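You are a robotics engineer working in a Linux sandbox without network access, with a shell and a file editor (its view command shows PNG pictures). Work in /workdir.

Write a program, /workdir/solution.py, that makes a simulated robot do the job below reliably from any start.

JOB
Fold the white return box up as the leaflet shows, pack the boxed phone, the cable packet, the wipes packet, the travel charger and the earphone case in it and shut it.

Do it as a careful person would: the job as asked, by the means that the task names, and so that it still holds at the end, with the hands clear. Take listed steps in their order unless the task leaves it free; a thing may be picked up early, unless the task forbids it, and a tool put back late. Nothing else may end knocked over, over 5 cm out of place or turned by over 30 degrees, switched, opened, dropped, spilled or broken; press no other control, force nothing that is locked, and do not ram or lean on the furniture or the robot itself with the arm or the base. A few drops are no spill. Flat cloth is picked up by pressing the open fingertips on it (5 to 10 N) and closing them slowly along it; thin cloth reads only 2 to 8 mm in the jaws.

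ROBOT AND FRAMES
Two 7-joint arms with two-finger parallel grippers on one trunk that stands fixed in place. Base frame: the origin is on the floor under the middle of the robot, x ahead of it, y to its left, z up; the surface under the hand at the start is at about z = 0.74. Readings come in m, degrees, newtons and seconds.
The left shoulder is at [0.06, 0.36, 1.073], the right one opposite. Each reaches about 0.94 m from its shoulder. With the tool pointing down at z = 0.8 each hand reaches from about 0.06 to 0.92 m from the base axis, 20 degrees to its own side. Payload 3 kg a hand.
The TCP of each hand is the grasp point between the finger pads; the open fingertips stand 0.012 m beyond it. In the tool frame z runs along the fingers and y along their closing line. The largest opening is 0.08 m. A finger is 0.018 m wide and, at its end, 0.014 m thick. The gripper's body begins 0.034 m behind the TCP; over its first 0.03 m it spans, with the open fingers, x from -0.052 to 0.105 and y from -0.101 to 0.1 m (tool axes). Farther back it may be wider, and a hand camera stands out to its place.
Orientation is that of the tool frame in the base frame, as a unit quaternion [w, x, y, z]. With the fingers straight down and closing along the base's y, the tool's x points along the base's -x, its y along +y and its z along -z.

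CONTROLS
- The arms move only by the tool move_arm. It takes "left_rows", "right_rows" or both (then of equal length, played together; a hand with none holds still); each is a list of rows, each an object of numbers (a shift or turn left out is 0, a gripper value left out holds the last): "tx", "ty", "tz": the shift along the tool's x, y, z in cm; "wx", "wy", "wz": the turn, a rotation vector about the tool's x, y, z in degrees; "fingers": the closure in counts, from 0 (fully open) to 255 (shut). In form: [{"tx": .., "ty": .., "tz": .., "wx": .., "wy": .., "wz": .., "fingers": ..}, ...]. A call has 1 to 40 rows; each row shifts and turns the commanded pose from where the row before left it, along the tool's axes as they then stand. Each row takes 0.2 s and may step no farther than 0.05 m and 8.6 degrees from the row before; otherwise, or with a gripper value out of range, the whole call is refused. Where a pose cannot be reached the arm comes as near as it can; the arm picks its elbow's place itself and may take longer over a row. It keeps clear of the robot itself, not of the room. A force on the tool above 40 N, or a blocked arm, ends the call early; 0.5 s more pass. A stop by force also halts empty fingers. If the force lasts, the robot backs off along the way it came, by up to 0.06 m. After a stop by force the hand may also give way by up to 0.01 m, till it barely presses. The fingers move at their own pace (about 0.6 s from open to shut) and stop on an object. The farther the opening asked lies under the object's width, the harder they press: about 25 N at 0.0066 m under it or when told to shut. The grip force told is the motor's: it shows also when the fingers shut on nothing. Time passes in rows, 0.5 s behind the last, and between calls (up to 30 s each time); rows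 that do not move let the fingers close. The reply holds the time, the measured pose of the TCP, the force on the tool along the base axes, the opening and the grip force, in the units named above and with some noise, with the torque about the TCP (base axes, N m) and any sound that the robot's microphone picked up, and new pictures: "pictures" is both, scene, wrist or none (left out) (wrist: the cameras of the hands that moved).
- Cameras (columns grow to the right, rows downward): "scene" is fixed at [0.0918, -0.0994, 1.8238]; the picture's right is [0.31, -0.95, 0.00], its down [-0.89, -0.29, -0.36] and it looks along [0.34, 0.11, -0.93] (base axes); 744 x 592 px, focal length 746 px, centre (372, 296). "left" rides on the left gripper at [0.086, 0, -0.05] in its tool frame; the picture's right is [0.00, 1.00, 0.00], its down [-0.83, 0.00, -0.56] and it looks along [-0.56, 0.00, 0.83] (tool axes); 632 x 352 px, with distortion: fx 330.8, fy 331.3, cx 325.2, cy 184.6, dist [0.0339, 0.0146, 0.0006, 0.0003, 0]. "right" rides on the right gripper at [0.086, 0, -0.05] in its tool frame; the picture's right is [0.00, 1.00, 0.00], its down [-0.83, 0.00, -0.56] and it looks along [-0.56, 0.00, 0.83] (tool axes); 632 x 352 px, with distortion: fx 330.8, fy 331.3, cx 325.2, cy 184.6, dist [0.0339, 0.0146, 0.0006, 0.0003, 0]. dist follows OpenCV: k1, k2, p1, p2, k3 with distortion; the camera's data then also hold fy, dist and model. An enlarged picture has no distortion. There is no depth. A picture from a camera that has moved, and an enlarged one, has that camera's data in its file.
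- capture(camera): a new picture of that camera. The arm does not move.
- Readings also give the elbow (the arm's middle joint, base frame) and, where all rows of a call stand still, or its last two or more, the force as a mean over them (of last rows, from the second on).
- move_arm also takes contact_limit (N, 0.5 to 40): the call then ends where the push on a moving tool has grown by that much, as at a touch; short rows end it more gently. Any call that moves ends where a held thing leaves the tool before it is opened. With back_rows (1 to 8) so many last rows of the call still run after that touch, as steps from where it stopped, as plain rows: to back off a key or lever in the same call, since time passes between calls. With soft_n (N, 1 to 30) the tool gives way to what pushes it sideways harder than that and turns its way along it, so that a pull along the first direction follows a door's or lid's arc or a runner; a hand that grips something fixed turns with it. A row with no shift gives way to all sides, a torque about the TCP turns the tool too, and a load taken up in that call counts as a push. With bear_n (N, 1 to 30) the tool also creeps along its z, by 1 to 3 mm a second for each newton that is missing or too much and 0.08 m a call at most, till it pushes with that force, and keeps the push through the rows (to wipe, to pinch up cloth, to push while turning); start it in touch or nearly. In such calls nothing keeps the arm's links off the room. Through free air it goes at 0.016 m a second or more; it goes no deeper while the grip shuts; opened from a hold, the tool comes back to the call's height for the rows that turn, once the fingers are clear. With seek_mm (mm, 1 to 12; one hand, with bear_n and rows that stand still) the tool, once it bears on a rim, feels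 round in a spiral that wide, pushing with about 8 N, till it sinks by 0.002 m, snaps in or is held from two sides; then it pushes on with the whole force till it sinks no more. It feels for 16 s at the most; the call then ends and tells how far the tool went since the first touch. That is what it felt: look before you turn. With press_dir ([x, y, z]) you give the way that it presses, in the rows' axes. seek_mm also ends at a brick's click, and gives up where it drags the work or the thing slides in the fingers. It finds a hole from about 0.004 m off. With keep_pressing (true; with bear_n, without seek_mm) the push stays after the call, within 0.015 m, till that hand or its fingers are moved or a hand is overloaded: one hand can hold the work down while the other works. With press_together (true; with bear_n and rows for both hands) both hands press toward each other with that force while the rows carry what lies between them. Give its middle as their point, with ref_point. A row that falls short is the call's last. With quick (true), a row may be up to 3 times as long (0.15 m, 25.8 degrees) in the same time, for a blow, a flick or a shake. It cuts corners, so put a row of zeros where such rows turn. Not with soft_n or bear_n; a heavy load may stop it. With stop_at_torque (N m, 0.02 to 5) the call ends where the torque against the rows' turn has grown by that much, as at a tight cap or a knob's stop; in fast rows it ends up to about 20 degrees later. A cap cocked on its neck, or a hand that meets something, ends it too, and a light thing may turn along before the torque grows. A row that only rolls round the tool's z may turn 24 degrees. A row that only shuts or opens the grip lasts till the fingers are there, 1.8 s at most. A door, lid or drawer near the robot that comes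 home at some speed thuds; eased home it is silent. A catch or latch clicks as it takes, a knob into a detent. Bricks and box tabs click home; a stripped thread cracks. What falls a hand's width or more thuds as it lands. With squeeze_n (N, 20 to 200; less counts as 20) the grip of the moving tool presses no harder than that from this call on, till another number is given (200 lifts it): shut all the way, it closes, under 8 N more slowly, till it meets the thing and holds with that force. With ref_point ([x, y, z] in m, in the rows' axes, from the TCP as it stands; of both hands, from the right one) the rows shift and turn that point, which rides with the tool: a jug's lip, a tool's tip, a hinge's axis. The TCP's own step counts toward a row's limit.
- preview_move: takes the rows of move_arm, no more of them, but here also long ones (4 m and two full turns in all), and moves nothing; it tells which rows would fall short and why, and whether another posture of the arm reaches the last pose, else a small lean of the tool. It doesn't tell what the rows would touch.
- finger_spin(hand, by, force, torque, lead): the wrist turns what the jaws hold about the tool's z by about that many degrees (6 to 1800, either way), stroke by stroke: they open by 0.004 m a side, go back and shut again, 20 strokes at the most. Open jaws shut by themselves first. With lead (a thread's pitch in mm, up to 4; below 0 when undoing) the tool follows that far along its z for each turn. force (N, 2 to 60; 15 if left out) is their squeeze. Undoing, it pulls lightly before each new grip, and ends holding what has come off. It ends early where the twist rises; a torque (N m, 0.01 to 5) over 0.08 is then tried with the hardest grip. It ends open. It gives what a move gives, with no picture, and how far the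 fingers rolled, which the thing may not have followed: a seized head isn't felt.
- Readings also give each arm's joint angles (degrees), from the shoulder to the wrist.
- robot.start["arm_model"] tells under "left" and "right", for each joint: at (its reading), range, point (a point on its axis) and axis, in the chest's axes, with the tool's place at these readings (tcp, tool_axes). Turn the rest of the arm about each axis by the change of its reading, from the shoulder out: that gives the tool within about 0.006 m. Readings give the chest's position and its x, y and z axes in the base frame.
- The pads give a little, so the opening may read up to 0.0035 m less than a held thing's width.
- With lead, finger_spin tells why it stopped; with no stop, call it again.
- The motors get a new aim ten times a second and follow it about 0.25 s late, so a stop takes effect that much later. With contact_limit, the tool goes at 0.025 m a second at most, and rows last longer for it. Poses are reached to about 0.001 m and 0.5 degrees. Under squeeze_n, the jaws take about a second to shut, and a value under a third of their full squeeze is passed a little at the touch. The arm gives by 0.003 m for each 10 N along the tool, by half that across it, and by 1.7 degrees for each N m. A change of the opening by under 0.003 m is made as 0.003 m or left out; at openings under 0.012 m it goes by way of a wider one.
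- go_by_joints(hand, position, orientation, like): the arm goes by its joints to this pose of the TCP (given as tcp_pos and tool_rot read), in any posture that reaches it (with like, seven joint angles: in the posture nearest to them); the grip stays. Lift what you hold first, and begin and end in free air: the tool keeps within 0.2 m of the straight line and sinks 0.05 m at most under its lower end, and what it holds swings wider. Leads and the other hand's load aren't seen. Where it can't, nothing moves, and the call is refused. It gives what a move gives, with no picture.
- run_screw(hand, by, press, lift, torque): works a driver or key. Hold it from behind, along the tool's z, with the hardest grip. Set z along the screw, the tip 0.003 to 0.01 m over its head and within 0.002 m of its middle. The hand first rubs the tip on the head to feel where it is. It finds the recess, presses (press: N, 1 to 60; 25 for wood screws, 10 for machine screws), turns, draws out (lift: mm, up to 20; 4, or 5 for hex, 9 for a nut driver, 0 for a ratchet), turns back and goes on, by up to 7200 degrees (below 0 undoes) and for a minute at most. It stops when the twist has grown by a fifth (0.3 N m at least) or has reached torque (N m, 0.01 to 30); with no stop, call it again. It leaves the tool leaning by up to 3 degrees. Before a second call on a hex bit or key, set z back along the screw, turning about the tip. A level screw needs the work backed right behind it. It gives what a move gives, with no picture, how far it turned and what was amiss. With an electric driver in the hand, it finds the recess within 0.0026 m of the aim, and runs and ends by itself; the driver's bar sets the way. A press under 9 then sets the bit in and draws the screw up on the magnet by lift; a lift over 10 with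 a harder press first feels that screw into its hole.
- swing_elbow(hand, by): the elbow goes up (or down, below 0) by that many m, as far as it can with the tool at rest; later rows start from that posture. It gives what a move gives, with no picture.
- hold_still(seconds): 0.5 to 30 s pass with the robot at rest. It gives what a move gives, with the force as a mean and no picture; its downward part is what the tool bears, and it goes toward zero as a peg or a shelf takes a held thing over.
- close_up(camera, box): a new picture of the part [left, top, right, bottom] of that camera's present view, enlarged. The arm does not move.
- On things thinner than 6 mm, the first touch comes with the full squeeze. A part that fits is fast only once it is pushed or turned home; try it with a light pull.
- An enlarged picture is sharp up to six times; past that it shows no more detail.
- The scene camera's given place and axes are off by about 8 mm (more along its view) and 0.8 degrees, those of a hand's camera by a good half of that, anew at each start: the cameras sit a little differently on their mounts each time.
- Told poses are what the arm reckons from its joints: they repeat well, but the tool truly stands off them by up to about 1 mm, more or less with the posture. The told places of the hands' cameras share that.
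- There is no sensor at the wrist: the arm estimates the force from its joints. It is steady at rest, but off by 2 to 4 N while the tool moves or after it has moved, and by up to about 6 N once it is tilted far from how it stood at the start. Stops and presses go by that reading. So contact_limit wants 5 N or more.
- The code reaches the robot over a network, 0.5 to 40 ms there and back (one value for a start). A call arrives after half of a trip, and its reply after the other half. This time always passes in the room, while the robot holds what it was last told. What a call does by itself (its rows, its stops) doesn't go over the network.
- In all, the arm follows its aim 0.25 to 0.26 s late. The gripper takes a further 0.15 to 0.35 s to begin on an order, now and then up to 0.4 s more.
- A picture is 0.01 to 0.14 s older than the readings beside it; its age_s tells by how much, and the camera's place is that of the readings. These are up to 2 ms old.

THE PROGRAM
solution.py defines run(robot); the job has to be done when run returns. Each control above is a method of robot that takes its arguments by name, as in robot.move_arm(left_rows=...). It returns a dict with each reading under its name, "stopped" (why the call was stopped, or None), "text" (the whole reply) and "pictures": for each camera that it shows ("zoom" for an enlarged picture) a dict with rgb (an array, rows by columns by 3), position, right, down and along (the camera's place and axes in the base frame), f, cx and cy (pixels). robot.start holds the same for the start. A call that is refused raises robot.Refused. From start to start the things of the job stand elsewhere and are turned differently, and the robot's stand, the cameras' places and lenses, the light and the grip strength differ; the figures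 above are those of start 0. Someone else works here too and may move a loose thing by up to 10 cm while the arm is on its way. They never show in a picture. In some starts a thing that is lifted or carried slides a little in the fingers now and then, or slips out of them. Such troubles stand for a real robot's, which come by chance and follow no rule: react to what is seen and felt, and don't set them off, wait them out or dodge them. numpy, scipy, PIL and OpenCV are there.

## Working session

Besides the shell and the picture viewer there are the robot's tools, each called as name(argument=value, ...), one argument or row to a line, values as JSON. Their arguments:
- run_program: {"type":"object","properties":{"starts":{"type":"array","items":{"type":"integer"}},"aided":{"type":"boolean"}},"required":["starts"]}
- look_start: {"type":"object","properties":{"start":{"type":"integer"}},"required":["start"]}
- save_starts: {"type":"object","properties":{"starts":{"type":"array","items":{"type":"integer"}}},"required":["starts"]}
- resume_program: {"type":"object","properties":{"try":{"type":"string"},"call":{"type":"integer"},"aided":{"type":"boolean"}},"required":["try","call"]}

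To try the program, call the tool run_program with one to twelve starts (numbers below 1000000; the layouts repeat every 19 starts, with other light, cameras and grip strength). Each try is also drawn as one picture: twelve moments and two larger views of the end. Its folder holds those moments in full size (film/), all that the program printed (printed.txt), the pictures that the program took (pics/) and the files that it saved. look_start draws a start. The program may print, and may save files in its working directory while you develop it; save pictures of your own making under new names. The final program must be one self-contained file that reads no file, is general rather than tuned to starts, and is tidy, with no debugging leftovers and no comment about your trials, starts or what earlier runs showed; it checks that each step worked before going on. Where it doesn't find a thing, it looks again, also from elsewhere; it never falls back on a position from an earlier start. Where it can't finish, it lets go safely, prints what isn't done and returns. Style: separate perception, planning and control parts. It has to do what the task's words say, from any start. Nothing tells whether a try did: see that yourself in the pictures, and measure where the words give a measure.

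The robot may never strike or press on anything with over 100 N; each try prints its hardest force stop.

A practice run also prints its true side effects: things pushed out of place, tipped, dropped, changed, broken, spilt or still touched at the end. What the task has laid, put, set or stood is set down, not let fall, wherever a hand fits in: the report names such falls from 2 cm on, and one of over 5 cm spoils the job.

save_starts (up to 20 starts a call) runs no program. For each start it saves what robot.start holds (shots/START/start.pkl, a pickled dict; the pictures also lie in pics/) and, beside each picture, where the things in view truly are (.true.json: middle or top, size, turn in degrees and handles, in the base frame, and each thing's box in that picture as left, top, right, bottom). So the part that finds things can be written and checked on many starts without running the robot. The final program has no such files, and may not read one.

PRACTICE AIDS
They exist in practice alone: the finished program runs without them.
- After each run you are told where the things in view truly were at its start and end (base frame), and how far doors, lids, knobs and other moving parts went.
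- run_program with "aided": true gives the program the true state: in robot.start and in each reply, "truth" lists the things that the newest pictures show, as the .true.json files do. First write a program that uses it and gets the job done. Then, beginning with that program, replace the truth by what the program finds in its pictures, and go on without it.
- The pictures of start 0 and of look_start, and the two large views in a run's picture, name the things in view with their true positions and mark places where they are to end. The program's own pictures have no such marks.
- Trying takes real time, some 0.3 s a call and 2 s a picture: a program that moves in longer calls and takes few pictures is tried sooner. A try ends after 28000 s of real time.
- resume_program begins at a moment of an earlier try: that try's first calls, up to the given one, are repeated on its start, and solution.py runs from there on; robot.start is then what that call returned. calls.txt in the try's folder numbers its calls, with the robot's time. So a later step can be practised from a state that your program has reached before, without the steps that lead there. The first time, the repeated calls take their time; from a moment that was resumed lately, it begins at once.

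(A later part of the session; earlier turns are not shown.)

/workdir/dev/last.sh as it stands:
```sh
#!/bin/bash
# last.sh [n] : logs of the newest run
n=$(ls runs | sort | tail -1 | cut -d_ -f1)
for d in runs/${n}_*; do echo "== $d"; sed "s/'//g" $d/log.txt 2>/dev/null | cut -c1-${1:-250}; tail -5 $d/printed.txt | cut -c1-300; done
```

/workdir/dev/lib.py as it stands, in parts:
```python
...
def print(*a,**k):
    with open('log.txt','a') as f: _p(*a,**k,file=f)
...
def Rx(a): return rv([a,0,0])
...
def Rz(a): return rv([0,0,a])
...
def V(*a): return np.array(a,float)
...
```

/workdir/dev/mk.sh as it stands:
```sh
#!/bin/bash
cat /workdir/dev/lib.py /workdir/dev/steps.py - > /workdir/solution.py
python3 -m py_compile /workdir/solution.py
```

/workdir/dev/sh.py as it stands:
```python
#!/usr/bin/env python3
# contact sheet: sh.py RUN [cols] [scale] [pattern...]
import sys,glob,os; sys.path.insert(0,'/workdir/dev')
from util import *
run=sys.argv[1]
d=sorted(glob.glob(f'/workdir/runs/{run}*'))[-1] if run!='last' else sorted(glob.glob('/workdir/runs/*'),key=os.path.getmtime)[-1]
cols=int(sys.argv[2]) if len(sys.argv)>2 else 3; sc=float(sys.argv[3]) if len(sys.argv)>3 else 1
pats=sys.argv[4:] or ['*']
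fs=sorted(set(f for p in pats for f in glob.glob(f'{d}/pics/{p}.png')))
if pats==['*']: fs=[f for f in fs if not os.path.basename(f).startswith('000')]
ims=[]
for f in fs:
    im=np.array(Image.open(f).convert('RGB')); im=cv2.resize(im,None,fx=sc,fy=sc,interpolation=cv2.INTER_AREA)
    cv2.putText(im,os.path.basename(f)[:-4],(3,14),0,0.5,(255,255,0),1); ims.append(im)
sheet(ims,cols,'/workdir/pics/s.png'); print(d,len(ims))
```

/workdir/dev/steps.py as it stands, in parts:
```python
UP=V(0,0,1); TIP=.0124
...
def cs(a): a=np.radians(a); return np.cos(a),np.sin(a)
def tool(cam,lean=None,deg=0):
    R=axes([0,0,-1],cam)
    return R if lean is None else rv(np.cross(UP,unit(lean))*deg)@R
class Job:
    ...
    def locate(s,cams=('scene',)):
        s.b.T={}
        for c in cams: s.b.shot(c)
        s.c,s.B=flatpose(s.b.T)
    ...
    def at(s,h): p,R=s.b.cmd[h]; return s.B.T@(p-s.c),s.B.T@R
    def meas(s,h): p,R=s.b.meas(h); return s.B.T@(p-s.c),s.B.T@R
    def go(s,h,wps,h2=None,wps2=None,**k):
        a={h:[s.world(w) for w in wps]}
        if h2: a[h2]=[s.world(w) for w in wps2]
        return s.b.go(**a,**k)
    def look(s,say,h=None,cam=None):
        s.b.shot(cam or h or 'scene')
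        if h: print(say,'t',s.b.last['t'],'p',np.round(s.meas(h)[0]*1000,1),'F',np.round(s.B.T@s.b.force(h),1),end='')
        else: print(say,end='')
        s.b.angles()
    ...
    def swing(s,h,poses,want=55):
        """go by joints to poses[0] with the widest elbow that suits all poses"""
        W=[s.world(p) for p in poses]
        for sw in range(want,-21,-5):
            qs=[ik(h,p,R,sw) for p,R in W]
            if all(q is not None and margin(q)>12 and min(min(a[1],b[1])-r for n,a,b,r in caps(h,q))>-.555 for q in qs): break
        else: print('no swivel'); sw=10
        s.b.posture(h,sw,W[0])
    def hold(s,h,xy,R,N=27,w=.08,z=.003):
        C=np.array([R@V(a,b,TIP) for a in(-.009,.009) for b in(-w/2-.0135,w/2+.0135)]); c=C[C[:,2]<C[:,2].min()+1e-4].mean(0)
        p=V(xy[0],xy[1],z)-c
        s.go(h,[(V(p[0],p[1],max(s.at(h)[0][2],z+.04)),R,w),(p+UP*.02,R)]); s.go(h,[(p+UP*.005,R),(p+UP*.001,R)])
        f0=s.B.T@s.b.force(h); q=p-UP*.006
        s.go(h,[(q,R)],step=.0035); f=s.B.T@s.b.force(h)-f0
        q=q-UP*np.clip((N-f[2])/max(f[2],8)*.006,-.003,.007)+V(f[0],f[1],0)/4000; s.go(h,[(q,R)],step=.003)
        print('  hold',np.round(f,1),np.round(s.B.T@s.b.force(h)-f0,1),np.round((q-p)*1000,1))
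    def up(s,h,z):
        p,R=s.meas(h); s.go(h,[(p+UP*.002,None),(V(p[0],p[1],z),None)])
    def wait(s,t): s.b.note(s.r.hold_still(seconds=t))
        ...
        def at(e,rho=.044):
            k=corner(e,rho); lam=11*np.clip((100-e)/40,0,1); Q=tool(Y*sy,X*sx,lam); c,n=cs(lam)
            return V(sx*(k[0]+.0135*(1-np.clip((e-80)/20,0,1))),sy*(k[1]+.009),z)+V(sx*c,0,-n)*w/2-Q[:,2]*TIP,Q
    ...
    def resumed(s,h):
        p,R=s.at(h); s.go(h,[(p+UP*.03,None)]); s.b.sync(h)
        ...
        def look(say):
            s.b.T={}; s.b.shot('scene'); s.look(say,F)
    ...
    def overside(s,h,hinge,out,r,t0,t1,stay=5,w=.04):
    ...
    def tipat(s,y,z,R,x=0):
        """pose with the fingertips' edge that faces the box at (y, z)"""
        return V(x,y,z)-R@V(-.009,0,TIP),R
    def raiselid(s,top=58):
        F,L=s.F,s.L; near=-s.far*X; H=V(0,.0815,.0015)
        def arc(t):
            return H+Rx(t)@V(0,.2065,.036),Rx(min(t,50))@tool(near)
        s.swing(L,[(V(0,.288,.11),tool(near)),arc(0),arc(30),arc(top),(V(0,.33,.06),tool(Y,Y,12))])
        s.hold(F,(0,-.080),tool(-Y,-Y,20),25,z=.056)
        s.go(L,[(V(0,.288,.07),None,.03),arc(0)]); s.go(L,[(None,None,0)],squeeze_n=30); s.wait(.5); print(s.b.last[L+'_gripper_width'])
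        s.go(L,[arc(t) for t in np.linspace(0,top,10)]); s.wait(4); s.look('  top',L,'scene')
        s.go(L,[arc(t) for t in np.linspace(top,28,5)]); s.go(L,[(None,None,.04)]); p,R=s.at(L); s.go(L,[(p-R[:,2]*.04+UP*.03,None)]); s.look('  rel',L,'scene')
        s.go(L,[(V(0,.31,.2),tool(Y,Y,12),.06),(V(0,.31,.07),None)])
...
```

View /workdir/pics/s.png

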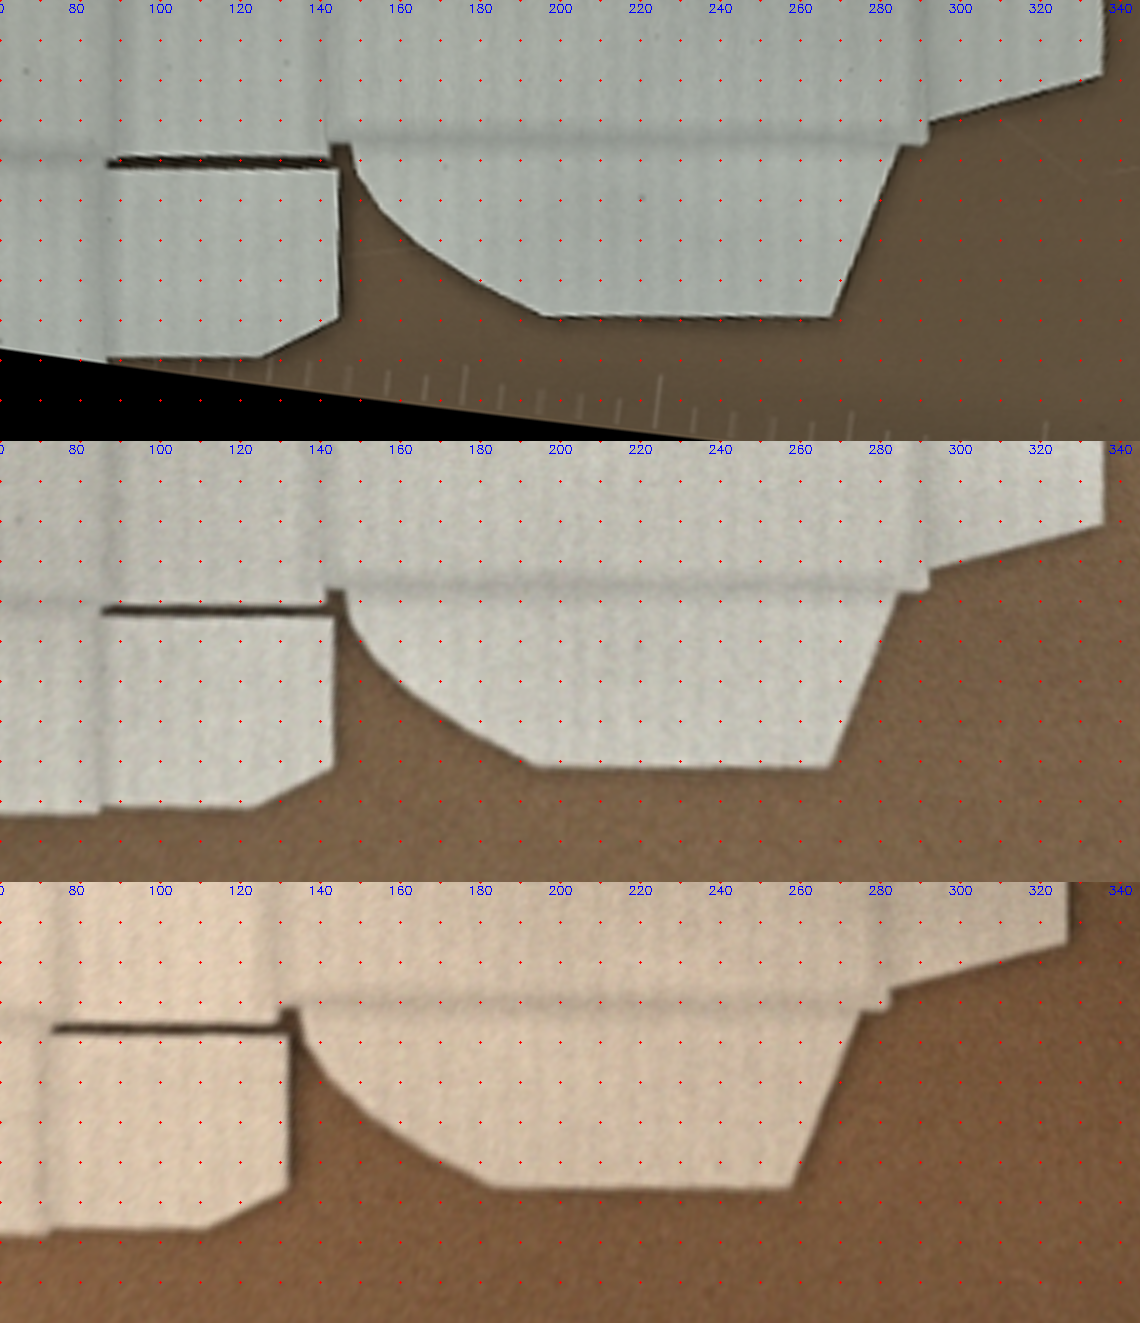

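```bash
cd /workdir
sed -n 214,232p runs/039_start8/calls.txt | cut -c1-120; tail -16 runs/039_start8/trace.txt | cut -c1-200; tail -8 runs/039_start8/log.txt | cut -c1-200; tail -12 runs/041_start8/solution.py; cat runs/041_start8/log.txt runs/042_start8/log.txt | cut -c1-200
```

```text
214 282.7 s move_arm
215 284.0 s move_arm
216 285.3 s move_arm
217 286.0 s move_arm
218 286.8 s move_arm
219 290.3 s move_arm
220 290.3 s capture
221 292.8 s move_arm
222 292.8 s capture
223 296.1 s move_arm
224 297.2 s move_arm
225 300.1 s move_arm
226 305.6 s hold_still
227 305.6 s capture
228 307.5 s move_arm
229 307.5 s capture
230 308.4 s move_arm
231 309.7 s move_arm
232 309.7 s capture
37 270.6 l  p 496 -155 757 e 1.5 -1.1 11.6 F -0 1 22 w79 sw55 m26 | r* p 518 -250 772 e 0.0 0.2 1.0 F 1 1 5 w80 sw18 m36 | gap 24 blk/blk 
39 277.9 l  p 496 -155 757 e 1.5 -1.1 11.6 F 0 2 22 w79 sw55 m26 | r* p 571 -253 822 e -0.6 -0.3 -0.8 F 1 1 0 w80 sw20 m44 | gap 60 body/blk 
41 281.4 l  p 496 -155 757 e 1.5 -1.2 11.6 F -0 1 23 w79 sw55 m26 | r* p 486 -314 859 e -0.8 -0.4 -0.6 F 2 2 0 w80 sw5 m23 | gap 70 l7/body 
42 282.7 l  p 496 -155 757 e 1.5 -1.2 11.6 F -1 1 23 w79 sw55 m26 | r* p 486 -314 774 e -1.2 0.1 -0.6 F 1 1 2 w80 sw11 m27 | gap 31 blk/body 
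43 284.0 l  p 496 -155 757 e 1.5 -1.2 11.6 F -0 0 22 w79 sw55 m26 | r* p 486 -314 754 e -0.6 0.1 1.6 F 1 0 6 w80 sw10 m28 | gap 28 blk/body 
44 285.3 l  p 496 -155 757 e 1.5 -1.2 11.6 F 0 -0 22 w79 sw55 m26 | r* p 487 -307 754 e -0.2 -2.8 1.8 F -1 -6 12 w80 sw10 m29 | gap 22 blk/body 
45 286.0 l  p 496 -155 757 e 1.5 -1.2 11.6 F -0 0 22 w79 sw55 m26 | r* p 487 -306 754 e -0.3 -4.2 2.0 F 0 -9 8 w80 sw10 m29 | gap 19 blk/body 
46 286.8 l  p 496 -155 757 e 1.5 -1.1 11.6 F -0 1 22 w79 sw55 m26 | r* p 488 -306 754 e -0.4 -7.0 2.0 F -0 -16 9 w80 sw10 m29 | gap 20 blk/body 
47 290.3 l  p 496 -154 758 e 1.7 0.4 11.8 F -4 6 22 w79 sw55 m26 | r* p 488 -295 791 e -0.0 -4.1 1.7 F 1 -10 5 w80 sw18 m25 | gap 34 blk/body2 
49 292.8 l  p 496 -154 758 e 1.8 0.3 11.8 F -4 6 22 w79 sw55 m26 | r* p 488 -314 804 e 0.4 -0.3 -0.4 F 1 1 1 w80 sw9 m26 | gap 39 blk/body2 
51 296.1 l  p 496 -154 758 e 1.8 0.2 11.8 F -4 7 23 w79 sw55 m26 | r* p 485 -353 840 e -0.3 0.5 -0.5 F 1 2 2 w80 sw12 m24 | gap 139 blk/blk 
52 297.2 l  p 496 -154 758 e 1.8 0.2 11.8 F -4 7 23 w79 sw55 m26 | r* p 485 -360 762 e 0.2 0.8 -0.4 F 1 2 1 w40 sw15 m30 | gap 131 blk/blk 
53 300.1 l  p 496 -154 758 e 1.8 0.1 11.8 F -4 6 23 w79 sw55 m26 | r* p 489 -280 770 e 0.5 0.1 0.5 F 1 1 4 w40 sw17 m31 | gap 51 blk/blk 
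55 307.5 l  p 496 -154 758 e 1.8 0.0 11.8 F -4 7 23 w79 sw55 m26 | r* p 487 -334 822 e 0.5 0.1 -0.4 F 0 1 1 w40 sw14 m25 | gap 115 blk/blk 
57 308.4 l* p 495 -154 789 e -0.6 0.3 -0.8 F 0 -3 -1 w79 sw54 m29 | r  p 487 -334 821 e 0.8 0.1 -0.8 F 0 1 1 w40 sw14 m25 | gap 106 blk/blk 
58 309.7 l* p 500 -64 870 e -0.2 -0.1 -0.4 F 2 -2 -1 w79 sw54 m39 | r  p 487 -334 821 e 0.8 0.0 -0.8 F 1 0 0 w40 sw14 m25 | gap 202 blk/blk 
  z0 0.4 edge 0.5 z 0.2 f0 -0.3 f 6.4 pre 3.0
  z0 0.4 edge -1.1 z 0.4 f0 -0.3 f 9.2 pre 4.4
  z0 0.4 edge -1.3 z 0.5 f0 -0.3 f 16.8 pre 7.2
  top t 290.3 p [ -0.2 281.7  51.3] F [-1.8 10.4  5.1]   {'wall top': 87.5, 'inner': 91.7, 'front': 89.5, 'flap': 43.1, 'r side': 89.1, 'l side': 89.1, 'r be': 90.3, 'l be': 89.7, 'r wing': 85.7, 'l w
  rel t 292.8 p [ -0.4 300.3  64.5] F [-1.2 -1.1  0.6]   {'wall top': 87.5, 'inner': 91.7, 'front': 89.5, 'flap': 19.2, 'r side': 89.1, 'l side': 89.1, 'r be': 90.3, 'l be': 89.7, 'r wing': 85.7, 'l w
  over t 305.6 p [ -0.5 266.4  29.2] F [-1.2 -1.   3.4]   {'wall top': 87.5, 'inner': 91.8, 'front': 89.5, 'flap': 153.8, 'r side': 89.1, 'l side': 89.1, 'r be': 90.3, 'l be': 89.7, 'r wing': 85.7, 'l
  rel t 307.5 p [ -0.5 320.8  81.5] F [-0.5 -0.6  0.9]   {'wall top': 87.5, 'inner': 91.8, 'front': 89.5, 'flap': 89.8, 'r side': 89.1, 'l side': 89.1, 'r be': 90.3, 'l be': 89.7, 'r wing': 85.6, 'l w
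end   {'wall top': 87.5, 'inner': 91.8, 'front': 89.5, 'flap': 89.8, 'r side': 89.1, 'l side': 89.1, 'r be': 90.3, 'l be': 89.7, 'r wing': 85.6, 'l wing': 87.7} [[0.503, -0.012, 0.742], 177.0, 0]
        s.go(L,[arc(t) for t in np.linspace(18,90,10)]+[down(f) for f in np.linspace(0,55,9)]); s.look('  55',L,'scene')
        for f in (62,68,73,78): s.go(L,[down(f)],step=.005); s.look('  %d'%f,L,'scene')
        s.go(F,[(s.meas(F)[0]+V(0,-.03,.02),None)])
        for f in (83,87,90,91.5): s.go(L,[down(f)],step=.004); s.look('  %d'%f,L,'scene')
        s.wait(10); s.up(L,.15); s.look('  up',L,'scene'); s.wait(5); s.look('end')
def run(robot):
    s=Job(robot); F,L=s.F,s.L; near=-s.far*X
    try:
        if robot.start['t']==0:
            s.swing(F,[(V(0,-.079,.1),tool(-Y))],55); s.swing(L,[(V(0,.33,.1),tool(Y))],26)
        s.raiselid(); s.shut()
    except RuntimeError: s.look('failed')
  hold [ 2.2 -1.3 14.3] [ 2.4 -0.6 24. ] [  0.5  -0.3 -10.5]
0.0028
  top t 327.9 p [  0.8 162.5 197.9] F [0.9 1.2 0.9]   {'flap': 79.7, 'r be': 90.3, 'l be': 89.7, 'lid': 13.8, 'wall top': 87.4, 'r side': 89.1, 'l side': 89.1, 'l wing': 87.7, 'r wing': 85.6, 'inner':
  rel t 333.2 p [  0.  228.  195.6] F [-0.7 -1.4 -1.6]   {'flap': 90.0, 'lid': -0.9}
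  hold [ 0.1  0.7 13.3] [ 1.8  0.4 20.8] [ 0.   0.2 -9. ]
  55 t 346.2 p [  0.3  -1.2 132.8] F [-1.2 -1.1  0.7]   {'back': 14.7}
  62 t 347.4 p [ -0.1  -9.2 122. ] F [ 0.1 -0.8  0.3]   {}
  68 t 348.5 p [  0.2 -14.4 110.5] F [-0.1 -1.7  0.4]   {}
  73 t 349.4 p [ -0.4 -18.1 101.9] F [-0.3 -0.9  1.9]   {}
  78 t 350.4 p [  0.  -21.5  92.1] F [-0.7 -0.3  0.6]   {}
  83 t 352.4 p [  0.2 -23.6  81.5] F [-1.3 -0.8  1.2]   {}
  87 t 353.5 p [ -0.3 -23.7  74.1] F [ 0.1 -1.5  1.4]   {}
  90 t 354.5 p [ -0.2 -24.2  67.9] F [-0.7 -1.  -0.1]   {}
  91 t 355.2 p [  0.1 -24.3  64.3] F [-0.5 -1.5  2.3]   {}
  up t 367.0 p [ -0.7 -24.1 149.7] F [-0.  -1.8  0. ]   {}
end   {}
  top t 346.2 p [  0.6  89.9 198.9] F [-1.5 -0.4  1.3]   {'wall top': 87.2, 'flap': 90.1, 'front': 90.4, 'inner': 92.0, 'lid': 10.7, 'l side': 89.1, 'r side': 89.1, 'r wing': 85.6, 'l wing': 87.7, 'ba
  55 t 348.6 p [  1.2  -1.5 132.5] F [-0.7  0.2  1.4]   {'lid': 54.4, 'r wing': 87.1, 'back': 90.5}
  62 t 349.7 p [  1.6  -9.3 121.2] F [-0.5 -0.5  1.2]   {'lid': 61.3}
  68 t 350.9 p [  0.8 -13.5 114.3] F [1.1 6.3 8.3]   {'flap': 88.5, 'lid': 65.2}
  73 t 351.8 p [  0.5 -14.2 114. ] F [ 8.  18.3 32.2]   {'r be': 91.4, 'l be': 91.3}
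[12] t=352.6 stopped in row 2 (right hand): the force on the tool passed its limit at 55 N (the readings are from after the stop); the commanded pose is now the measured one
failed   {'r be': 93.0, 'l be': 92.9}
```

```bash
cd /workdir; python3 - <<'E'
s=open('dev/steps.py').read()
a=s.index("    def raiselid(s"); 
s=s[:a]+'''    def raiselid(s,top=75):
        F,L=s.F,s.L; near=-s.far*X; H=V(0,.0815,.0015)
        def arc(t):
            k=np.clip(t-20,0,50); c,n=cs(90-t+k)
            return H+Rx(t)@V(0,.2065+.036*c,.036*n),Rx(k)@tool(near)
        s.swing(L,[(V(0,.288,.11),tool(near)),arc(0),arc(30),arc(top),(V(0,.33,.06),tool(Y,Y,12))])
        s.hold(F,(0,-.080),tool(-Y,-Y,20),25,z=.056)
        s.go(L,[(V(0,.296,.07),None,.06),(V(0,.296,.0375),None)]); s.go(L,[(None,None,.03),(*arc(0),.015),(None,None,0)],squeeze_n=30); s.wait(.5); print(s.b.last[L+'_gripper_width'])
        s.go(L,[arc(t) for t in np.linspace(0,top,12)]); s.wait(4); s.look('  top',L,'scene')
        s.go(L,[arc(t) for t in np.linspace(top,25,6)]); s.go(L,[(None,None,.05)]); p,R=s.at(L); s.go(L,[(p-R[:,2]*.04+UP*.03,None)]); s.look('  rel',L,'scene')
        s.go(L,[(V(0,.34,.2),tool(Y,Y,12),.06),(V(0,.34,.09),None)])
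    def standlid(s,top=90):
        L=s.L; r=.208; H=.0815
        def arc(t):
            c,n=cs(t); lam=25-13*np.clip((t-30)/40,0,1); R=tool(Y,Y,lam); u=.02
            return s.tipat(H+r*c+.0015*n-u*cs(lam)[1],r*n-u*cs(lam)[0],R)
        R=tool(Y,Y,25)
        s.go(L,[s.tipat(.33,.08,R),s.tipat(.305,.028,R),s.tipat(.285,.028,R)]+[arc(t) for t in np.linspace(14,top,14)]); s.look('  top',L,'scene')
    def down(s,f,rho=.115):
        c,n=cs(f); return s.tipat(.0815-rho*n+.0015*c,.0545+rho*c+.0015*n,tool(Y,Y,12*np.clip((80-f)/40,0,1)))
    def shut(s):
        F,L=s.F,s.L
        s.go(L,[s.down(f) for f in np.linspace(0,30,6)]); s.look('  30',L,'scene')
        s.up(F,.085); s.go(F,[(V(0,-.14,.11),tool(-Y,-Y,35),.06)])
        s.go(L,[s.down(f) for f in np.linspace(30,55,5)]); s.look('  55',L,'scene')
        s.tuck()
    def tuck(s):
        F,L=s.F,s.L; H=.0815; Q=tool(-Y,-Y,35)
        def face(f,phi,r=.032):
            c,n=cs(f); a,b=cs(f+phi); return s.tipat(H-.1535*n-r*b+.0015*a,.0545+.1535*c+r*a+.0015*b,Q)
        s.go(F,[(face(56,55)[0]+V(0,-.02,.012),Q),face(56,55)])
        for path in ([(56,60),(56,70),(56,80),(57,88)],[(58,95),(60,102),(63,106),(66,108)],[(69,108),(72,107),(75.5,106)]):
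            s.go(F,[face(f,phi,.032-.005*np.clip((f-60)/15,0,1)) for f,phi in path],L,[s.down(f) for f,phi in path]); s.look('  %d'%path[-1][0],L,'scene')
        s.go(F,[(s.at(F)[0]+V(0,-.008,0),None),(s.at(F)[0]+V(0,-.04,.01),None)],L,[s.down(77),s.down(79)]); s.look('  79',L,'scene')
        for f in (85,90,91.5): s.go(L,[s.down(f)],step=.004); s.look('  %d'%f,L,'scene')
        s.wait(5); s.up(L,.15); s.look('  up',L,'scene'); s.wait(20); s.look('end')
'''
open('dev/steps.py','w').write(s)
E
dev/mk.sh <<'E'
def run(robot):
    s=Job(robot); F,L=s.F,s.L; near=-s.far*X
    try:
        if robot.start['t']==0:
            s.swing(F,[(V(0,.14,.1),tool(-Y,-Y,25))],55); s.swing(L,[(V(0,.33,.1),tool(near))],10)
        s.go(L,[(V(0,.32,.1),None),(V(0,.34,.1),tool(Y))])
        s.overside(L,V(0,.288,0),Y,.045,25,108)
        s.resumed(F); s.go(F,[(V(0,.10,.13),None),(V(0,.0,.13),None)]); s.locate()
        s.raiselid(); s.standlid(); s.shut()
    except RuntimeError: s.look('failed')
E
python3 dev/dry.py 8
```

```text
41 shut:374>tuck:381 {'gap': (np.float64(0.009), 'blk', 'blk')}
43 shut:374>tuck:381 {'gap': (np.float64(0.005), 'blk', 'blk')}
45 shut:374>tuck:382 {'gap': (np.float64(0.01), 'blk', 'blk')}
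dry end t=90 calls=57
```

resume_program(
  try="039_start8",
  call=222,
  aided=true,
)

```text
start 8: the program ran to its end; ended at 384 s after 55 calls; force stops 0; side effects: rb box lid is still touched; picture: runs/045_start8/film.png
truly, at the start (base frame, m): white return box middle [0.502, -0.014, 0.741], turned 177.0 degrees; boxed phone middle [0.452, 0.429, 0.748], turned -30.0 degrees; white return box inside top [0.502, -0.015, 0.743], turned 177.0 degrees; cable packet middle [0.37, 0.25, 0.75], turned -161.0 degrees; wipes packet middle [0.507, -0.411, 0.749], turned -101.0 degrees; travel charger middle [0.595, -0.471, 0.751], turned -32.0 degrees; earphone case middle [0.358, -0.402, 0.751], turned -89.0 degrees; white return box lid flap middle [0.484, -0.323, 0.741], turned to 0.0 degrees (shut 90.0, open 0.0); white return box lid middle [0.49, -0.225, 0.741], turned to 0.0 degrees (shut 90.0, open 0.0); white return box left lid wing middle [0.607, -0.235, 0.741], turned to 0.0 degrees (shut 90.0, open 0.0); white return box right front ear middle [0.381, 0.101, 0.741], turned to -0.0 degrees (shut 90.0, open 0.0); white return box right side middle [0.374, -0.006, 0.741], turned to 0.0 degrees (shut 90.0, open 0.0); white return box front wall middle [0.509, 0.094, 0.741], turned to -0.0 degrees (shut 90.0, open 0.0); white return box wall top middle [0.51, 0.124, 0.741], turned to -0.0 degrees (shut 90.0, open 0.0); white return box inner wall middle [0.512, 0.153, 0.741], turned to -0.0 degrees (shut 90.0, open 0.0); white return box right lid wing middle [0.372, -0.221, 0.741], turned to 0.0 degrees (shut 90.0, open 0.0)
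truly, at the end (base frame, m): white return box middle [0.512, 0.164, 0.741], turned 177.0 degrees; boxed phone middle [0.452, 0.429, 0.748], turned -30.0 degrees; cable packet middle [0.37, 0.25, 0.75], turned -161.0 degrees; travel charger middle [0.595, -0.471, 0.751], turned -32.0 degrees; white return box lid middle [0.507, 0.061, 0.864], turned to 34.1 degrees (shut 90.0, open 0.0); white return box back wall middle [0.507, 0.069, 0.765], turned to 59.7 degrees (shut 90.0, open 0.0); white return box left back ear middle [0.58, 0.082, 0.768], turned to 89.3 degrees (shut 90.0, open 0.0); white return box right back ear middle [0.435, 0.089, 0.768], turned to 89.8 degrees (shut 90.0, open 0.0); white return box lid flap middle [0.508, 0.086, 0.949], turned to 61.0 degrees (shut 90.0, open 0.0); white return box left lid wing middle [0.608, 0.076, 0.866], turned to 81.2 degrees (shut 90.0, open 0.0); white return box right lid wing middle [0.408, 0.086, 0.866], turned to 80.9 degrees (shut 90.0, open 0.0); white return box left side middle [0.614, 0.159, 0.768], turned to 89.2 degrees (shut 90.0, open 0.0); white return box right side middle [0.41, 0.169, 0.768], turned to 89.1 degrees (shut 90.0, open 0.0); white return box wall top middle [0.516, 0.242, 0.795], turned to 87.2 degrees (shut 90.0, open 0.0); white return box inner wall middle [0.516, 0.238, 0.769], turned to 92.0 degrees (shut 90.0, open 0.0); white return box front wall middle [0.516, 0.246, 0.768], turned to 89.5 degrees (shut 90.0, open 0.0)
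truly, parts that move: white return box lid flap turns from 90 (shut) to 0 (open) degrees: 0 at the start, 0 to 106.8 on the way, 61 at the end; white return box lid turns from 90 (shut) to 0 (open) degrees: 0 at the start, -0.6 to 61.1 on the way, 34.1 at the end; white return box left lid wing turns from 90 (shut) to 0 (open) degrees: 0 at the start, 0 to 87.7 on the way, 81.2 at the end; white return box right front ear turns from 90 (shut) to 0 (open) degrees: -0 at the start, -0 to -0 on the way, -0 at the end; white return box right side turns from 90 (shut) to 0 (open) degrees: 0 at the start, 0 to 89.1 on the way, 89.1 at the end; white return box front wall turns from 90 (shut) to 0 (open) degrees: -0 at the start, -0 to 90.5 on the way, 89.5 at the end; white return box wall top turns from 90 (shut) to 0 (open) degrees: -0 at the start, -0 to 87.6 on the way, 87.2 at the end; white return box inner wall turns from 90 (shut) to 0 (open) degrees: -0 at the start, -0 to 92 on the way, 92 at the end
```

```bash
cd /workdir; dev/last.sh 330; python3 dev/sh.py last 4 0.5
```

```text
== runs/045_start8
  over t 305.5 p [  0.3 288.1  46.6] F [-0.6  1.7  0.8]   {flap: 106.8, l be: 89.7, r be: 90.3, l wing: 87.7, r wing: 85.7, l side: 89.1, r side: 89.1, inner: 91.8, X: 503.0, Y: -12.0, Z: 742.0, yaw: 177.0}
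  rel t 307.2 p [ -0.1 321.1  81.3] F [-2.  -0.9 -0.9]   {flap: 61.0}
  hold [ 1.7 -2.9 14.4] [ 2.7 -2.5 25.6] [  0.4  -0.7 -10.4]
0.0028
  top t 329.2 p [  0.4 107.9 224.7] F [ 1.2  0.3 -1.8]   {flap: 62.2, wall top: 87.4, front: 90.3, lid: 11.5, back: 65.5}
  rel t 334.0 p [  0.2 263.3 194.1] F [-1.  -1.7 -1.7]   {lid: -0.6}
  top t 341.8 p [  0.2  90.5 198.8] F [-1.9 -0.2  1.3]   {lid: 9.3}
  30 t 343.6 p [  0.7  37.4 165. ] F [-0.5 -0.3  1.5]   {lid: 28.4, back: 90.5}
  55 t 347.4 p [ -0.8  -0.5 132.6] F [-2.2 -0.1  1.3]   {lid: 17.3, back: 79.0, X: 511.0, Y: 113.0}
  57 t 349.9 p [ -0.1  -3.5 129.4] F [-1.2 -0.6  0.1]   {l wing: 83.9, r wing: 82.4, back: 60.5, X: 513.0, Y: 175.0}
  66 t 351.3 p [ -1.5 -11.9 114.3] F [-0.1  2.   2.9]   {flap: 61.1, lid: 28.8, l wing: 81.5, r wing: 80.9, back: 59.4, Y: 161.0}
  75 t 352.5 p [ -1.4 -17.9  97. ] F [-1.5  6.5  3.4]   {lid: 61.1, back: 38.6}
  79 t 353.4 p [ -0.5 -22.3  90.6] F [-0.1 -1.1  1.1]   {lid: 40.0, back: 57.5}
  85 t 354.8 p [ -0.4 -24.   78.4] F [-1.8 -1.7  0.8]   {lid: 37.7, back: 60.7}
  90 t 355.9 p [ -0.7 -24.4  68.4] F [ 0.4 -0.7  1.2]   {lid: 36.0, back: 62.3}
  91 t 356.6 p [ -0.4 -24.7  65.1] F [-2.1 -0.9  1. ]   {}
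  up t 363.5 p [ -0.3 -24.7 149.4] F [-0.2 -1.2 -0.4]   {lid: 34.1, back: 59.7, Y: 164.0}
end   {}
/workdir/runs/045_start8 19
```

View /workdir/pics/s.png

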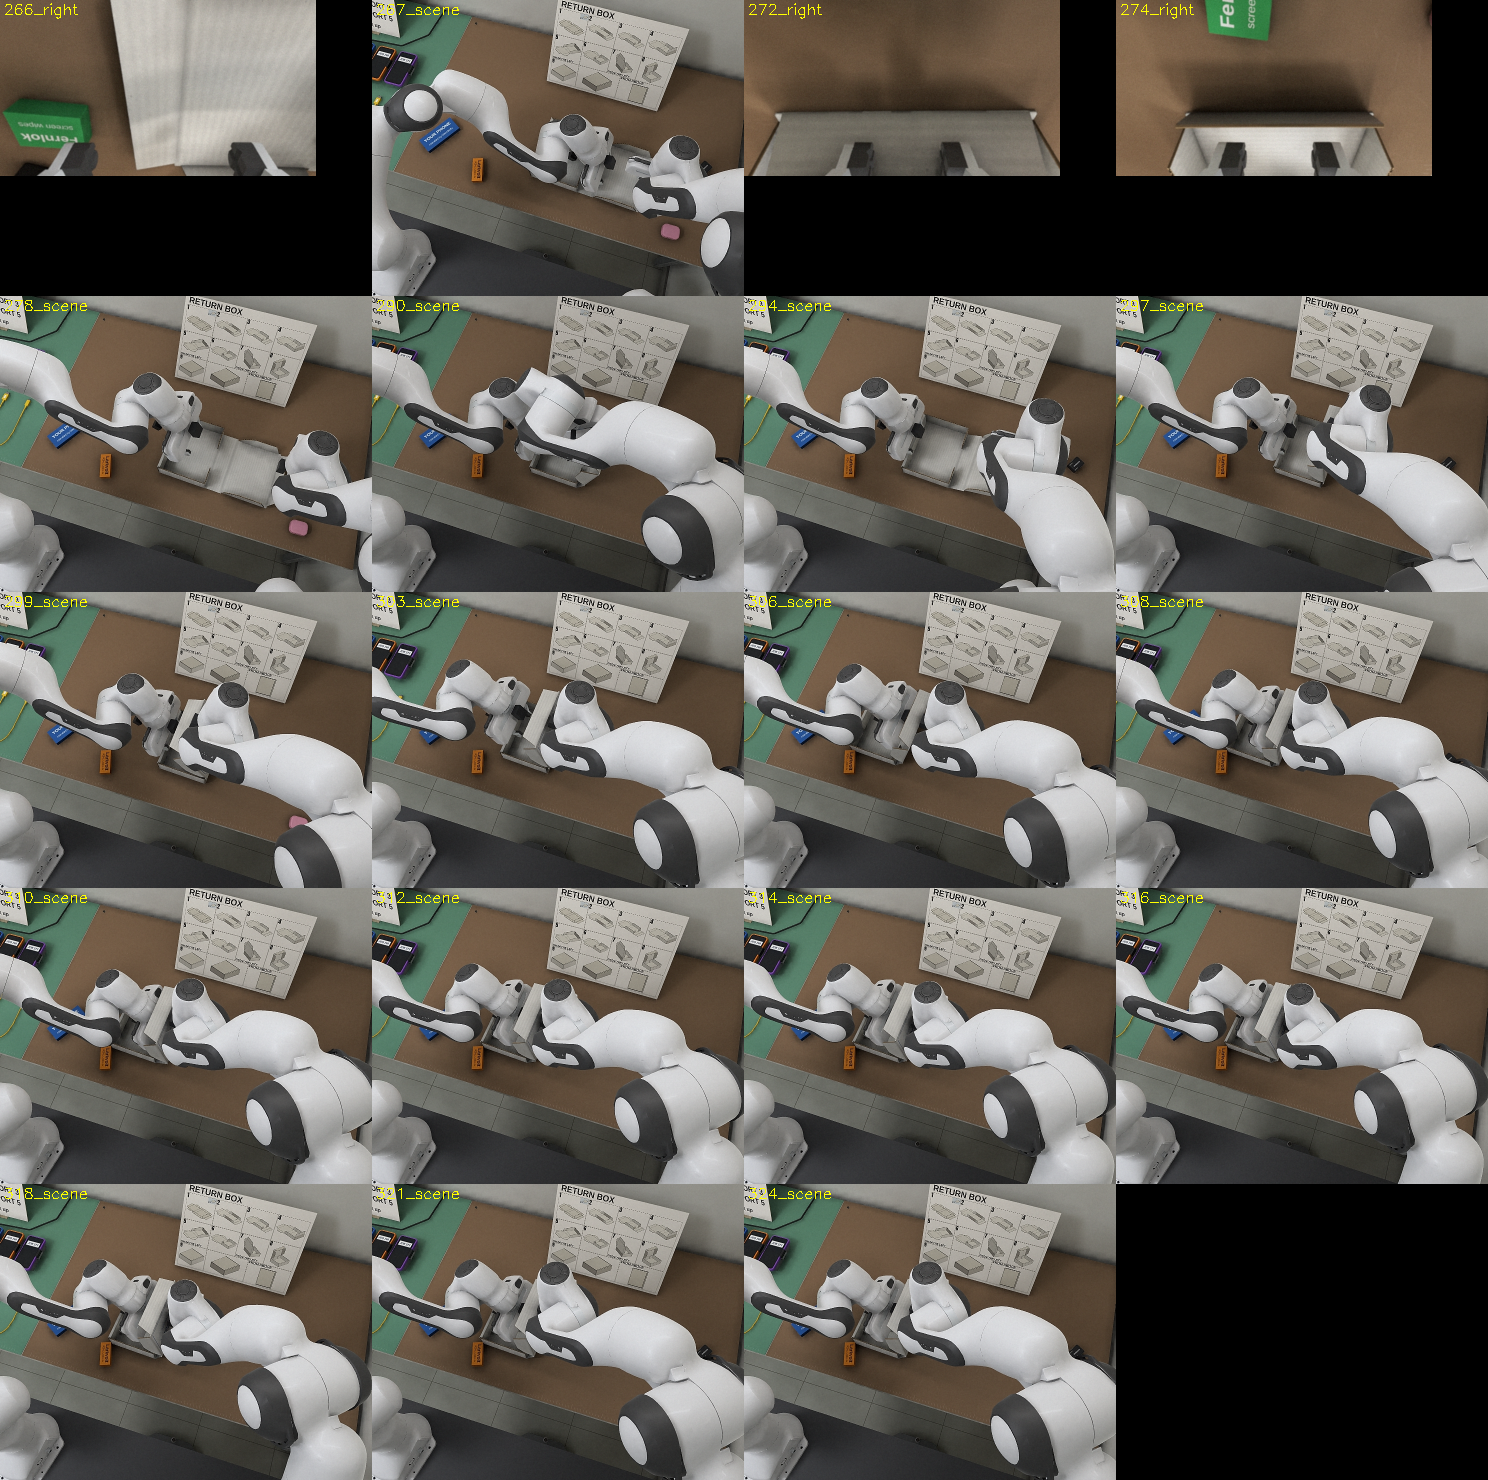

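```bash
cd /workdir; grep -n " 33[3-9]\.. s" runs/045_start8/calls.txt | cut -c1-80; python3 - <<'E'
s=open('dev/steps.py').read()
s=s.replace("""np.linspace(0,30,6)]); s.look('  30',L,'scene')
        s.up(F,.085); s.go(F,[(V(0,-.14,.11),tool(-Y,-Y,35),.06)])
        s.go(L,[s.down(f) for f in np.linspace(30,55,5)]); s.look('  55',L,'scene')""","""np.linspace(0,45,8)]); s.wait(3); s.look('  45',L,'scene')
        p=s.meas(F)[0]; s.go(F,[(p+UP*.003,None),(p+V(0,-.03,.008),None),(V(0,-.14,.11),None,.06)])
        s.go(L,[s.down(f) for f in np.linspace(45,55,3)]); s.look('  55',L,'scene')""")
open('dev/steps.py','w').write(s)
E
dev/mk.sh <<'E'
def run(robot):
    s=Job(robot); F,L=s.F,s.L; near=-s.far*X
    try:
        s.resumed(F); s.c=V(.503,-.012,.74); s.B=Rz(177)
        s.hold(F,(0,-.080),tool(-Y,-Y,35),25,z=.056)
        s.standlid(); s.shut()
    except RuntimeError: s.look('failed')
E
```

```text
246:246 333.0 s move_arm
247:247 334.0 s move_arm
248:248 334.0 s capture
249:249 337.5 s move_arm
```

resume_program(
  try="045_start8",
  call=249,
  aided=true,
)

```text
start 8: the program ran to its end; ended at 392 s after 34 calls; force stops 0; side effects: rb box lid is still touched; picture: runs/046_start8/film.png
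truly, at the start (base frame, m): white return box middle [0.502, -0.014, 0.741], turned 177.0 degrees; boxed phone middle [0.452, 0.429, 0.748], turned -30.0 degrees; white return box inside top [0.502, -0.015, 0.743], turned 177.0 degrees; cable packet middle [0.37, 0.25, 0.75], turned -161.0 degrees; wipes packet middle [0.507, -0.411, 0.749], turned -101.0 degrees; travel charger middle [0.595, -0.471, 0.751], turned -32.0 degrees; earphone case middle [0.358, -0.402, 0.751], turned -89.0 degrees; white return box lid flap middle [0.484, -0.323, 0.741], turned to 0.0 degrees (shut 90.0, open 0.0); white return box lid middle [0.49, -0.225, 0.741], turned to 0.0 degrees (shut 90.0, open 0.0); white return box left lid wing middle [0.607, -0.235, 0.741], turned to 0.0 degrees (shut 90.0, open 0.0); white return box right front ear middle [0.381, 0.101, 0.741], turned to -0.0 degrees (shut 90.0, open 0.0); white return box right side middle [0.374, -0.006, 0.741], turned to 0.0 degrees (shut 90.0, open 0.0); white return box front wall middle [0.509, 0.094, 0.741], turned to -0.0 degrees (shut 90.0, open 0.0); white return box wall top middle [0.51, 0.124, 0.741], turned to -0.0 degrees (shut 90.0, open 0.0); white return box inner wall middle [0.512, 0.153, 0.741], turned to -0.0 degrees (shut 90.0, open 0.0); white return box right lid wing middle [0.372, -0.221, 0.741], turned to 0.0 degrees (shut 90.0, open 0.0)
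truly, at the end (base frame, m): white return box middle [0.502, -0.019, 0.741], turned 177.0 degrees; boxed phone middle [0.452, 0.429, 0.748], turned -30.0 degrees; cable packet middle [0.37, 0.25, 0.75], turned -161.0 degrees; wipes packet middle [0.507, -0.411, 0.749], turned -101.0 degrees; travel charger middle [0.595, -0.471, 0.751], turned -32.0 degrees; earphone case middle [0.358, -0.402, 0.751], turned -89.0 degrees; white return box lid flap middle [0.506, 0.045, 0.88], turned to 21.4 degrees (shut 90.0, open 0.0); white return box wall top middle [0.507, 0.06, 0.795], turned to 87.4 degrees (shut 90.0, open 0.0); white return box front wall middle [0.507, 0.063, 0.768], turned to 89.5 degrees (shut 90.0, open 0.0); white return box inner wall middle [0.507, 0.056, 0.769], turned to 91.8 degrees (shut 90.0, open 0.0); white return box lid middle [0.501, -0.041, 0.835], turned to 64.1 degrees (shut 90.0, open 0.0); white return box left lid wing middle [0.599, -0.033, 0.82], turned to 87.7 degrees (shut 90.0, open 0.0); white return box right lid wing middle [0.404, -0.022, 0.82], turned to 87.2 degrees (shut 90.0, open 0.0); white return box right side middle [0.401, -0.013, 0.768], turned to 89.1 degrees (shut 90.0, open 0.0); white return box back wall middle [0.497, -0.103, 0.768], turned to 83.6 degrees (shut 90.0, open 0.0); white return box left back ear middle [0.57, -0.101, 0.768], turned to 89.2 degrees (shut 90.0, open 0.0)
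truly, parts that move: white return box lid flap turns from 90 (shut) to 0 (open) degrees: 0 at the start, 0 to 106.8 on the way, 21.4 at the end; white return box lid turns from 90 (shut) to 0 (open) degrees: 0 at the start, -0.9 to 88.3 on the way, 64.1 at the end; white return box left lid wing turns from 90 (shut) to 0 (open) degrees: 0 at the start, 0 to 87.9 on the way, 87.7 at the end; white return box right front ear turns from 90 (shut) to 0 (open) degrees: -0 at the start, -0 to -0 on the way, -0 at the end; white return box right side turns from 90 (shut) to 0 (open) degrees: 0 at the start, 0 to 89.2 on the way, 89.1 at the end; white return box front wall turns from 90 (shut) to 0 (open) degrees: -0 at the start, -0 to 90.5 on the way, 89.5 at the end; white return box wall top turns from 90 (shut) to 0 (open) degrees: -0 at the start, -0 to 87.4 on the way, 87.4 at the end; white return box inner wall turns from 90 (shut) to 0 (open) degrees: -0 at the start, -0 to 91.9 on the way, 91.8 at the end
```

```bash
cd /workdir; dev/last.sh 330
```

```text
== runs/046_start8
  hold [ 1.2 -0.2 13.5] [ 0.4 -0.9 25. ] [  0.3  -0.1 -11.1]
  top t 346.5 p [  0.3  90.  198.4] F [-0.8  0.1  0.9]   {wall top: 87.4, inner: 91.8, front: 90.5, flap: 61.2, r side: 89.1, l side: 89.1, lid: 9.0, r be: 90.3, l be: 89.6, r wing: 85.6, l wing: 87.7, back: 84.3, X: 503.0, Y: -12.0, Z: 742.0, yaw: 177.0}
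  45 t 352.2 p [ -0.7  12.9 147.6] F [0.1 1.4 1.1]   {lid: 44.0, back: 90.5}
  55 t 355.1 p [ -1.1  -0.7 132.2] F [ 0.2 -1.8  2.8]   {lid: 53.4, r wing: 87.1, Y: -9.0}
  57 t 357.6 p [ -1.   -3.5 129.2] F [-0.8  0.2  1.6]   {flap: 91.3, lid: 56.7}
  66 t 358.9 p [ -1.  -13.3 114.2] F [-1.2 -0.3  1.4]   {flap: 93.1, lid: 71.6, back: 85.8, Y: -15.0}
  75 t 360.2 p [ -1.  -18.4 102.6] F [ 2.6  7.7 14.1]   {flap: 81.1, lid: 77.1, Y: -19.0}
  79 t 361.9 p [ -1.1 -22.   90.1] F [-0.1 -0.3  1.6]   {flap: 61.4, lid: 79.9, back: 89.9}
  85 t 363.3 p [ -1.1 -23.9  78.7] F [-1.  -1.2  4.6]   {flap: 46.8, lid: 84.7}
  90 t 364.4 p [ -0.8 -24.6  72.3] F [ 1.8  1.1 12. ]   {flap: 16.9, lid: 87.5}
  91 t 365.1 p [ -0.8 -24.7  70.7] F [ 3.9  2.6 15.1]   {flap: 4.1}
  up t 371.8 p [ -1.6 -25.1 149. ] F [-0.1 -1.5 -0.2]   {flap: 21.4, lid: 64.1, back: 83.6}
end   {}
```

```bash
cd /workdir
python3 - <<'E'
s=open('dev/steps.py').read()
a=s.index("    def down(s"); 
s=s[:a]+'''    def edge(s,y,z,th,off):
        """pose (camera near, tilted th toward +y) with the tip line's point `off` behind the middle at (y, z)"""
        R=tool(-s.far*X,Y,th); c,n=cs(th); return V(0,y-off*c,z+off*n)-R[:,2]*TIP,R,.08
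    def onlid(s,b,f,rho):
        c,n=cs(b); e,m=cs(b+f); return .0815+.053*c+rho*e+.0015*m,.0015+.053*n+rho*m-.0015*e
    def crease(s):
        L=s.L
        def up(e):
            y,z=s.onlid(e,0,.155); return s.edge(y,z+np.interp(e,(40,65),(.008,-.008)),np.interp(e,(60,90),(0,12)),.04)
        over=lambda f:s.edge(*s.onlid(90,f,.14),12+f/3,.04)
        a=up(20); s.go(L,[(V(0,.33,.2),None),(V(0,a[0][1]+.01,.2),a[1],.08),(a[0]+Y*.01,None)])
        s.go(L,[up(e) for e in np.linspace(20,80,9)]+[over(f) for f in np.linspace(0,40,6)]); s.wait(3); s.look('  40',L,'scene')
        s.go(L,[over(20),over(0),up(75),up(62),up(55)]); s.look('  rel',L,'scene')
    def caliper(s,f):
        th=97-f; c,n=cs(f); rho=(.08*cs(th)[0]-.002+.0015*c)/n
        return s.edge(*s.onlid(90,f,rho),th,-.04)
    def shut(s):
        F,L=s.F,s.L
        A=lambda b,f,rho,th:s.edge(*s.onlid(b,f,rho),th,-.0535)
        a=A(30,15,.14,40); s.go(L,[(s.at(L)[0]+V(0,.01,.06),None),(V(0,a[0][1],.24),None),(a[0]+V(0,.01,.04),a[1]),a])
        s.go(L,[A(b,15+b/18,.135,40-(b-30)/6) for b in np.linspace(30,90,8)]+[A(90,28,.12,33),A(90,36,.10,38),A(90,45,.085,45)]); s.look('  45',L,'scene')
        p=s.meas(F)[0]; s.go(F,[(p+UP*.003,None),(p+V(0,-.03,.008),None),(V(0,-.14,.11),None,.06)])
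        s.go(L,[(s.caliper(50)[0]+Y*.004,s.caliper(50)[1]),s.caliper(56)],step=.01); s.look('  56',L,'scene')
        s.tuck()
    def tuck(s):
        F,L=s.F,s.L; H=.0815; Q=tool(-Y,-Y,35)
        def face(f,phi,r=.032):
            c,n=cs(f); a,b=cs(f+phi); return s.tipat(H-.1535*n-r*b+.0015*a,.0545+.1535*c+r*a+.0015*b,Q)
        s.go(F,[(face(56,55)[0]+V(0,-.02,.012),Q),face(56,55)])
        for path in ([(56,60),(56,70),(56,80),(56,90),(56,98),(56,105)],[(58,107),(60,108),(63,108),(66,108)],[(69,108),(72,107),(75,106)]):
            s.go(F,[face(f,phi,.032-.005*np.clip((f-60)/15,0,1)) for f,phi in path],L,[s.caliper(f) for f,phi in path]); s.look('  %d'%path[-1][0],L,'scene')
        s.go(F,[(s.at(F)[0]+V(0,-.004,0),None),(s.at(F)[0]+V(0,-.04,.01),None)],L,[s.caliper(77),s.caliper(79)]); s.look('  79',L,'scene')
        for f in (85,90,93): s.go(L,[s.caliper(f)],step=.004); s.look('  %d'%f,L,'scene')
        s.wait(5); s.go(L,[(s.at(L)[0]+V(0,.003,.005),None)]); s.up(L,.15); s.look('  up',L,'scene'); s.wait(20); s.look('end')
'''
open('dev/steps.py','w').write(s)
E
dev/mk.sh <<'E'
def run(robot):
    s=Job(robot); F,L=s.F,s.L; near=-s.far*X
    try:
        if robot.start['t']==0:
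            s.swing(F,[(V(0,-.1,.1),tool(-Y,-Y,25))],55); s.swing(L,[(V(0,.33,.1),tool(near))],5)
        s.resumed(F); s.c=V(.503,-.012,.74); s.B=Rz(177)
        s.hold(F,(0,-.080),tool(-Y,-Y,35),25,z=.056)
        s.crease(); s.shut()
    except RuntimeError: s.look('failed')
E
python3 dev/dry.py 8
```

```text
15 shut:386 {'right limit': array([-149.,   13.,  158.,  147.,   -7.,   45.,   18.])}
dry end t=65 calls=41
```

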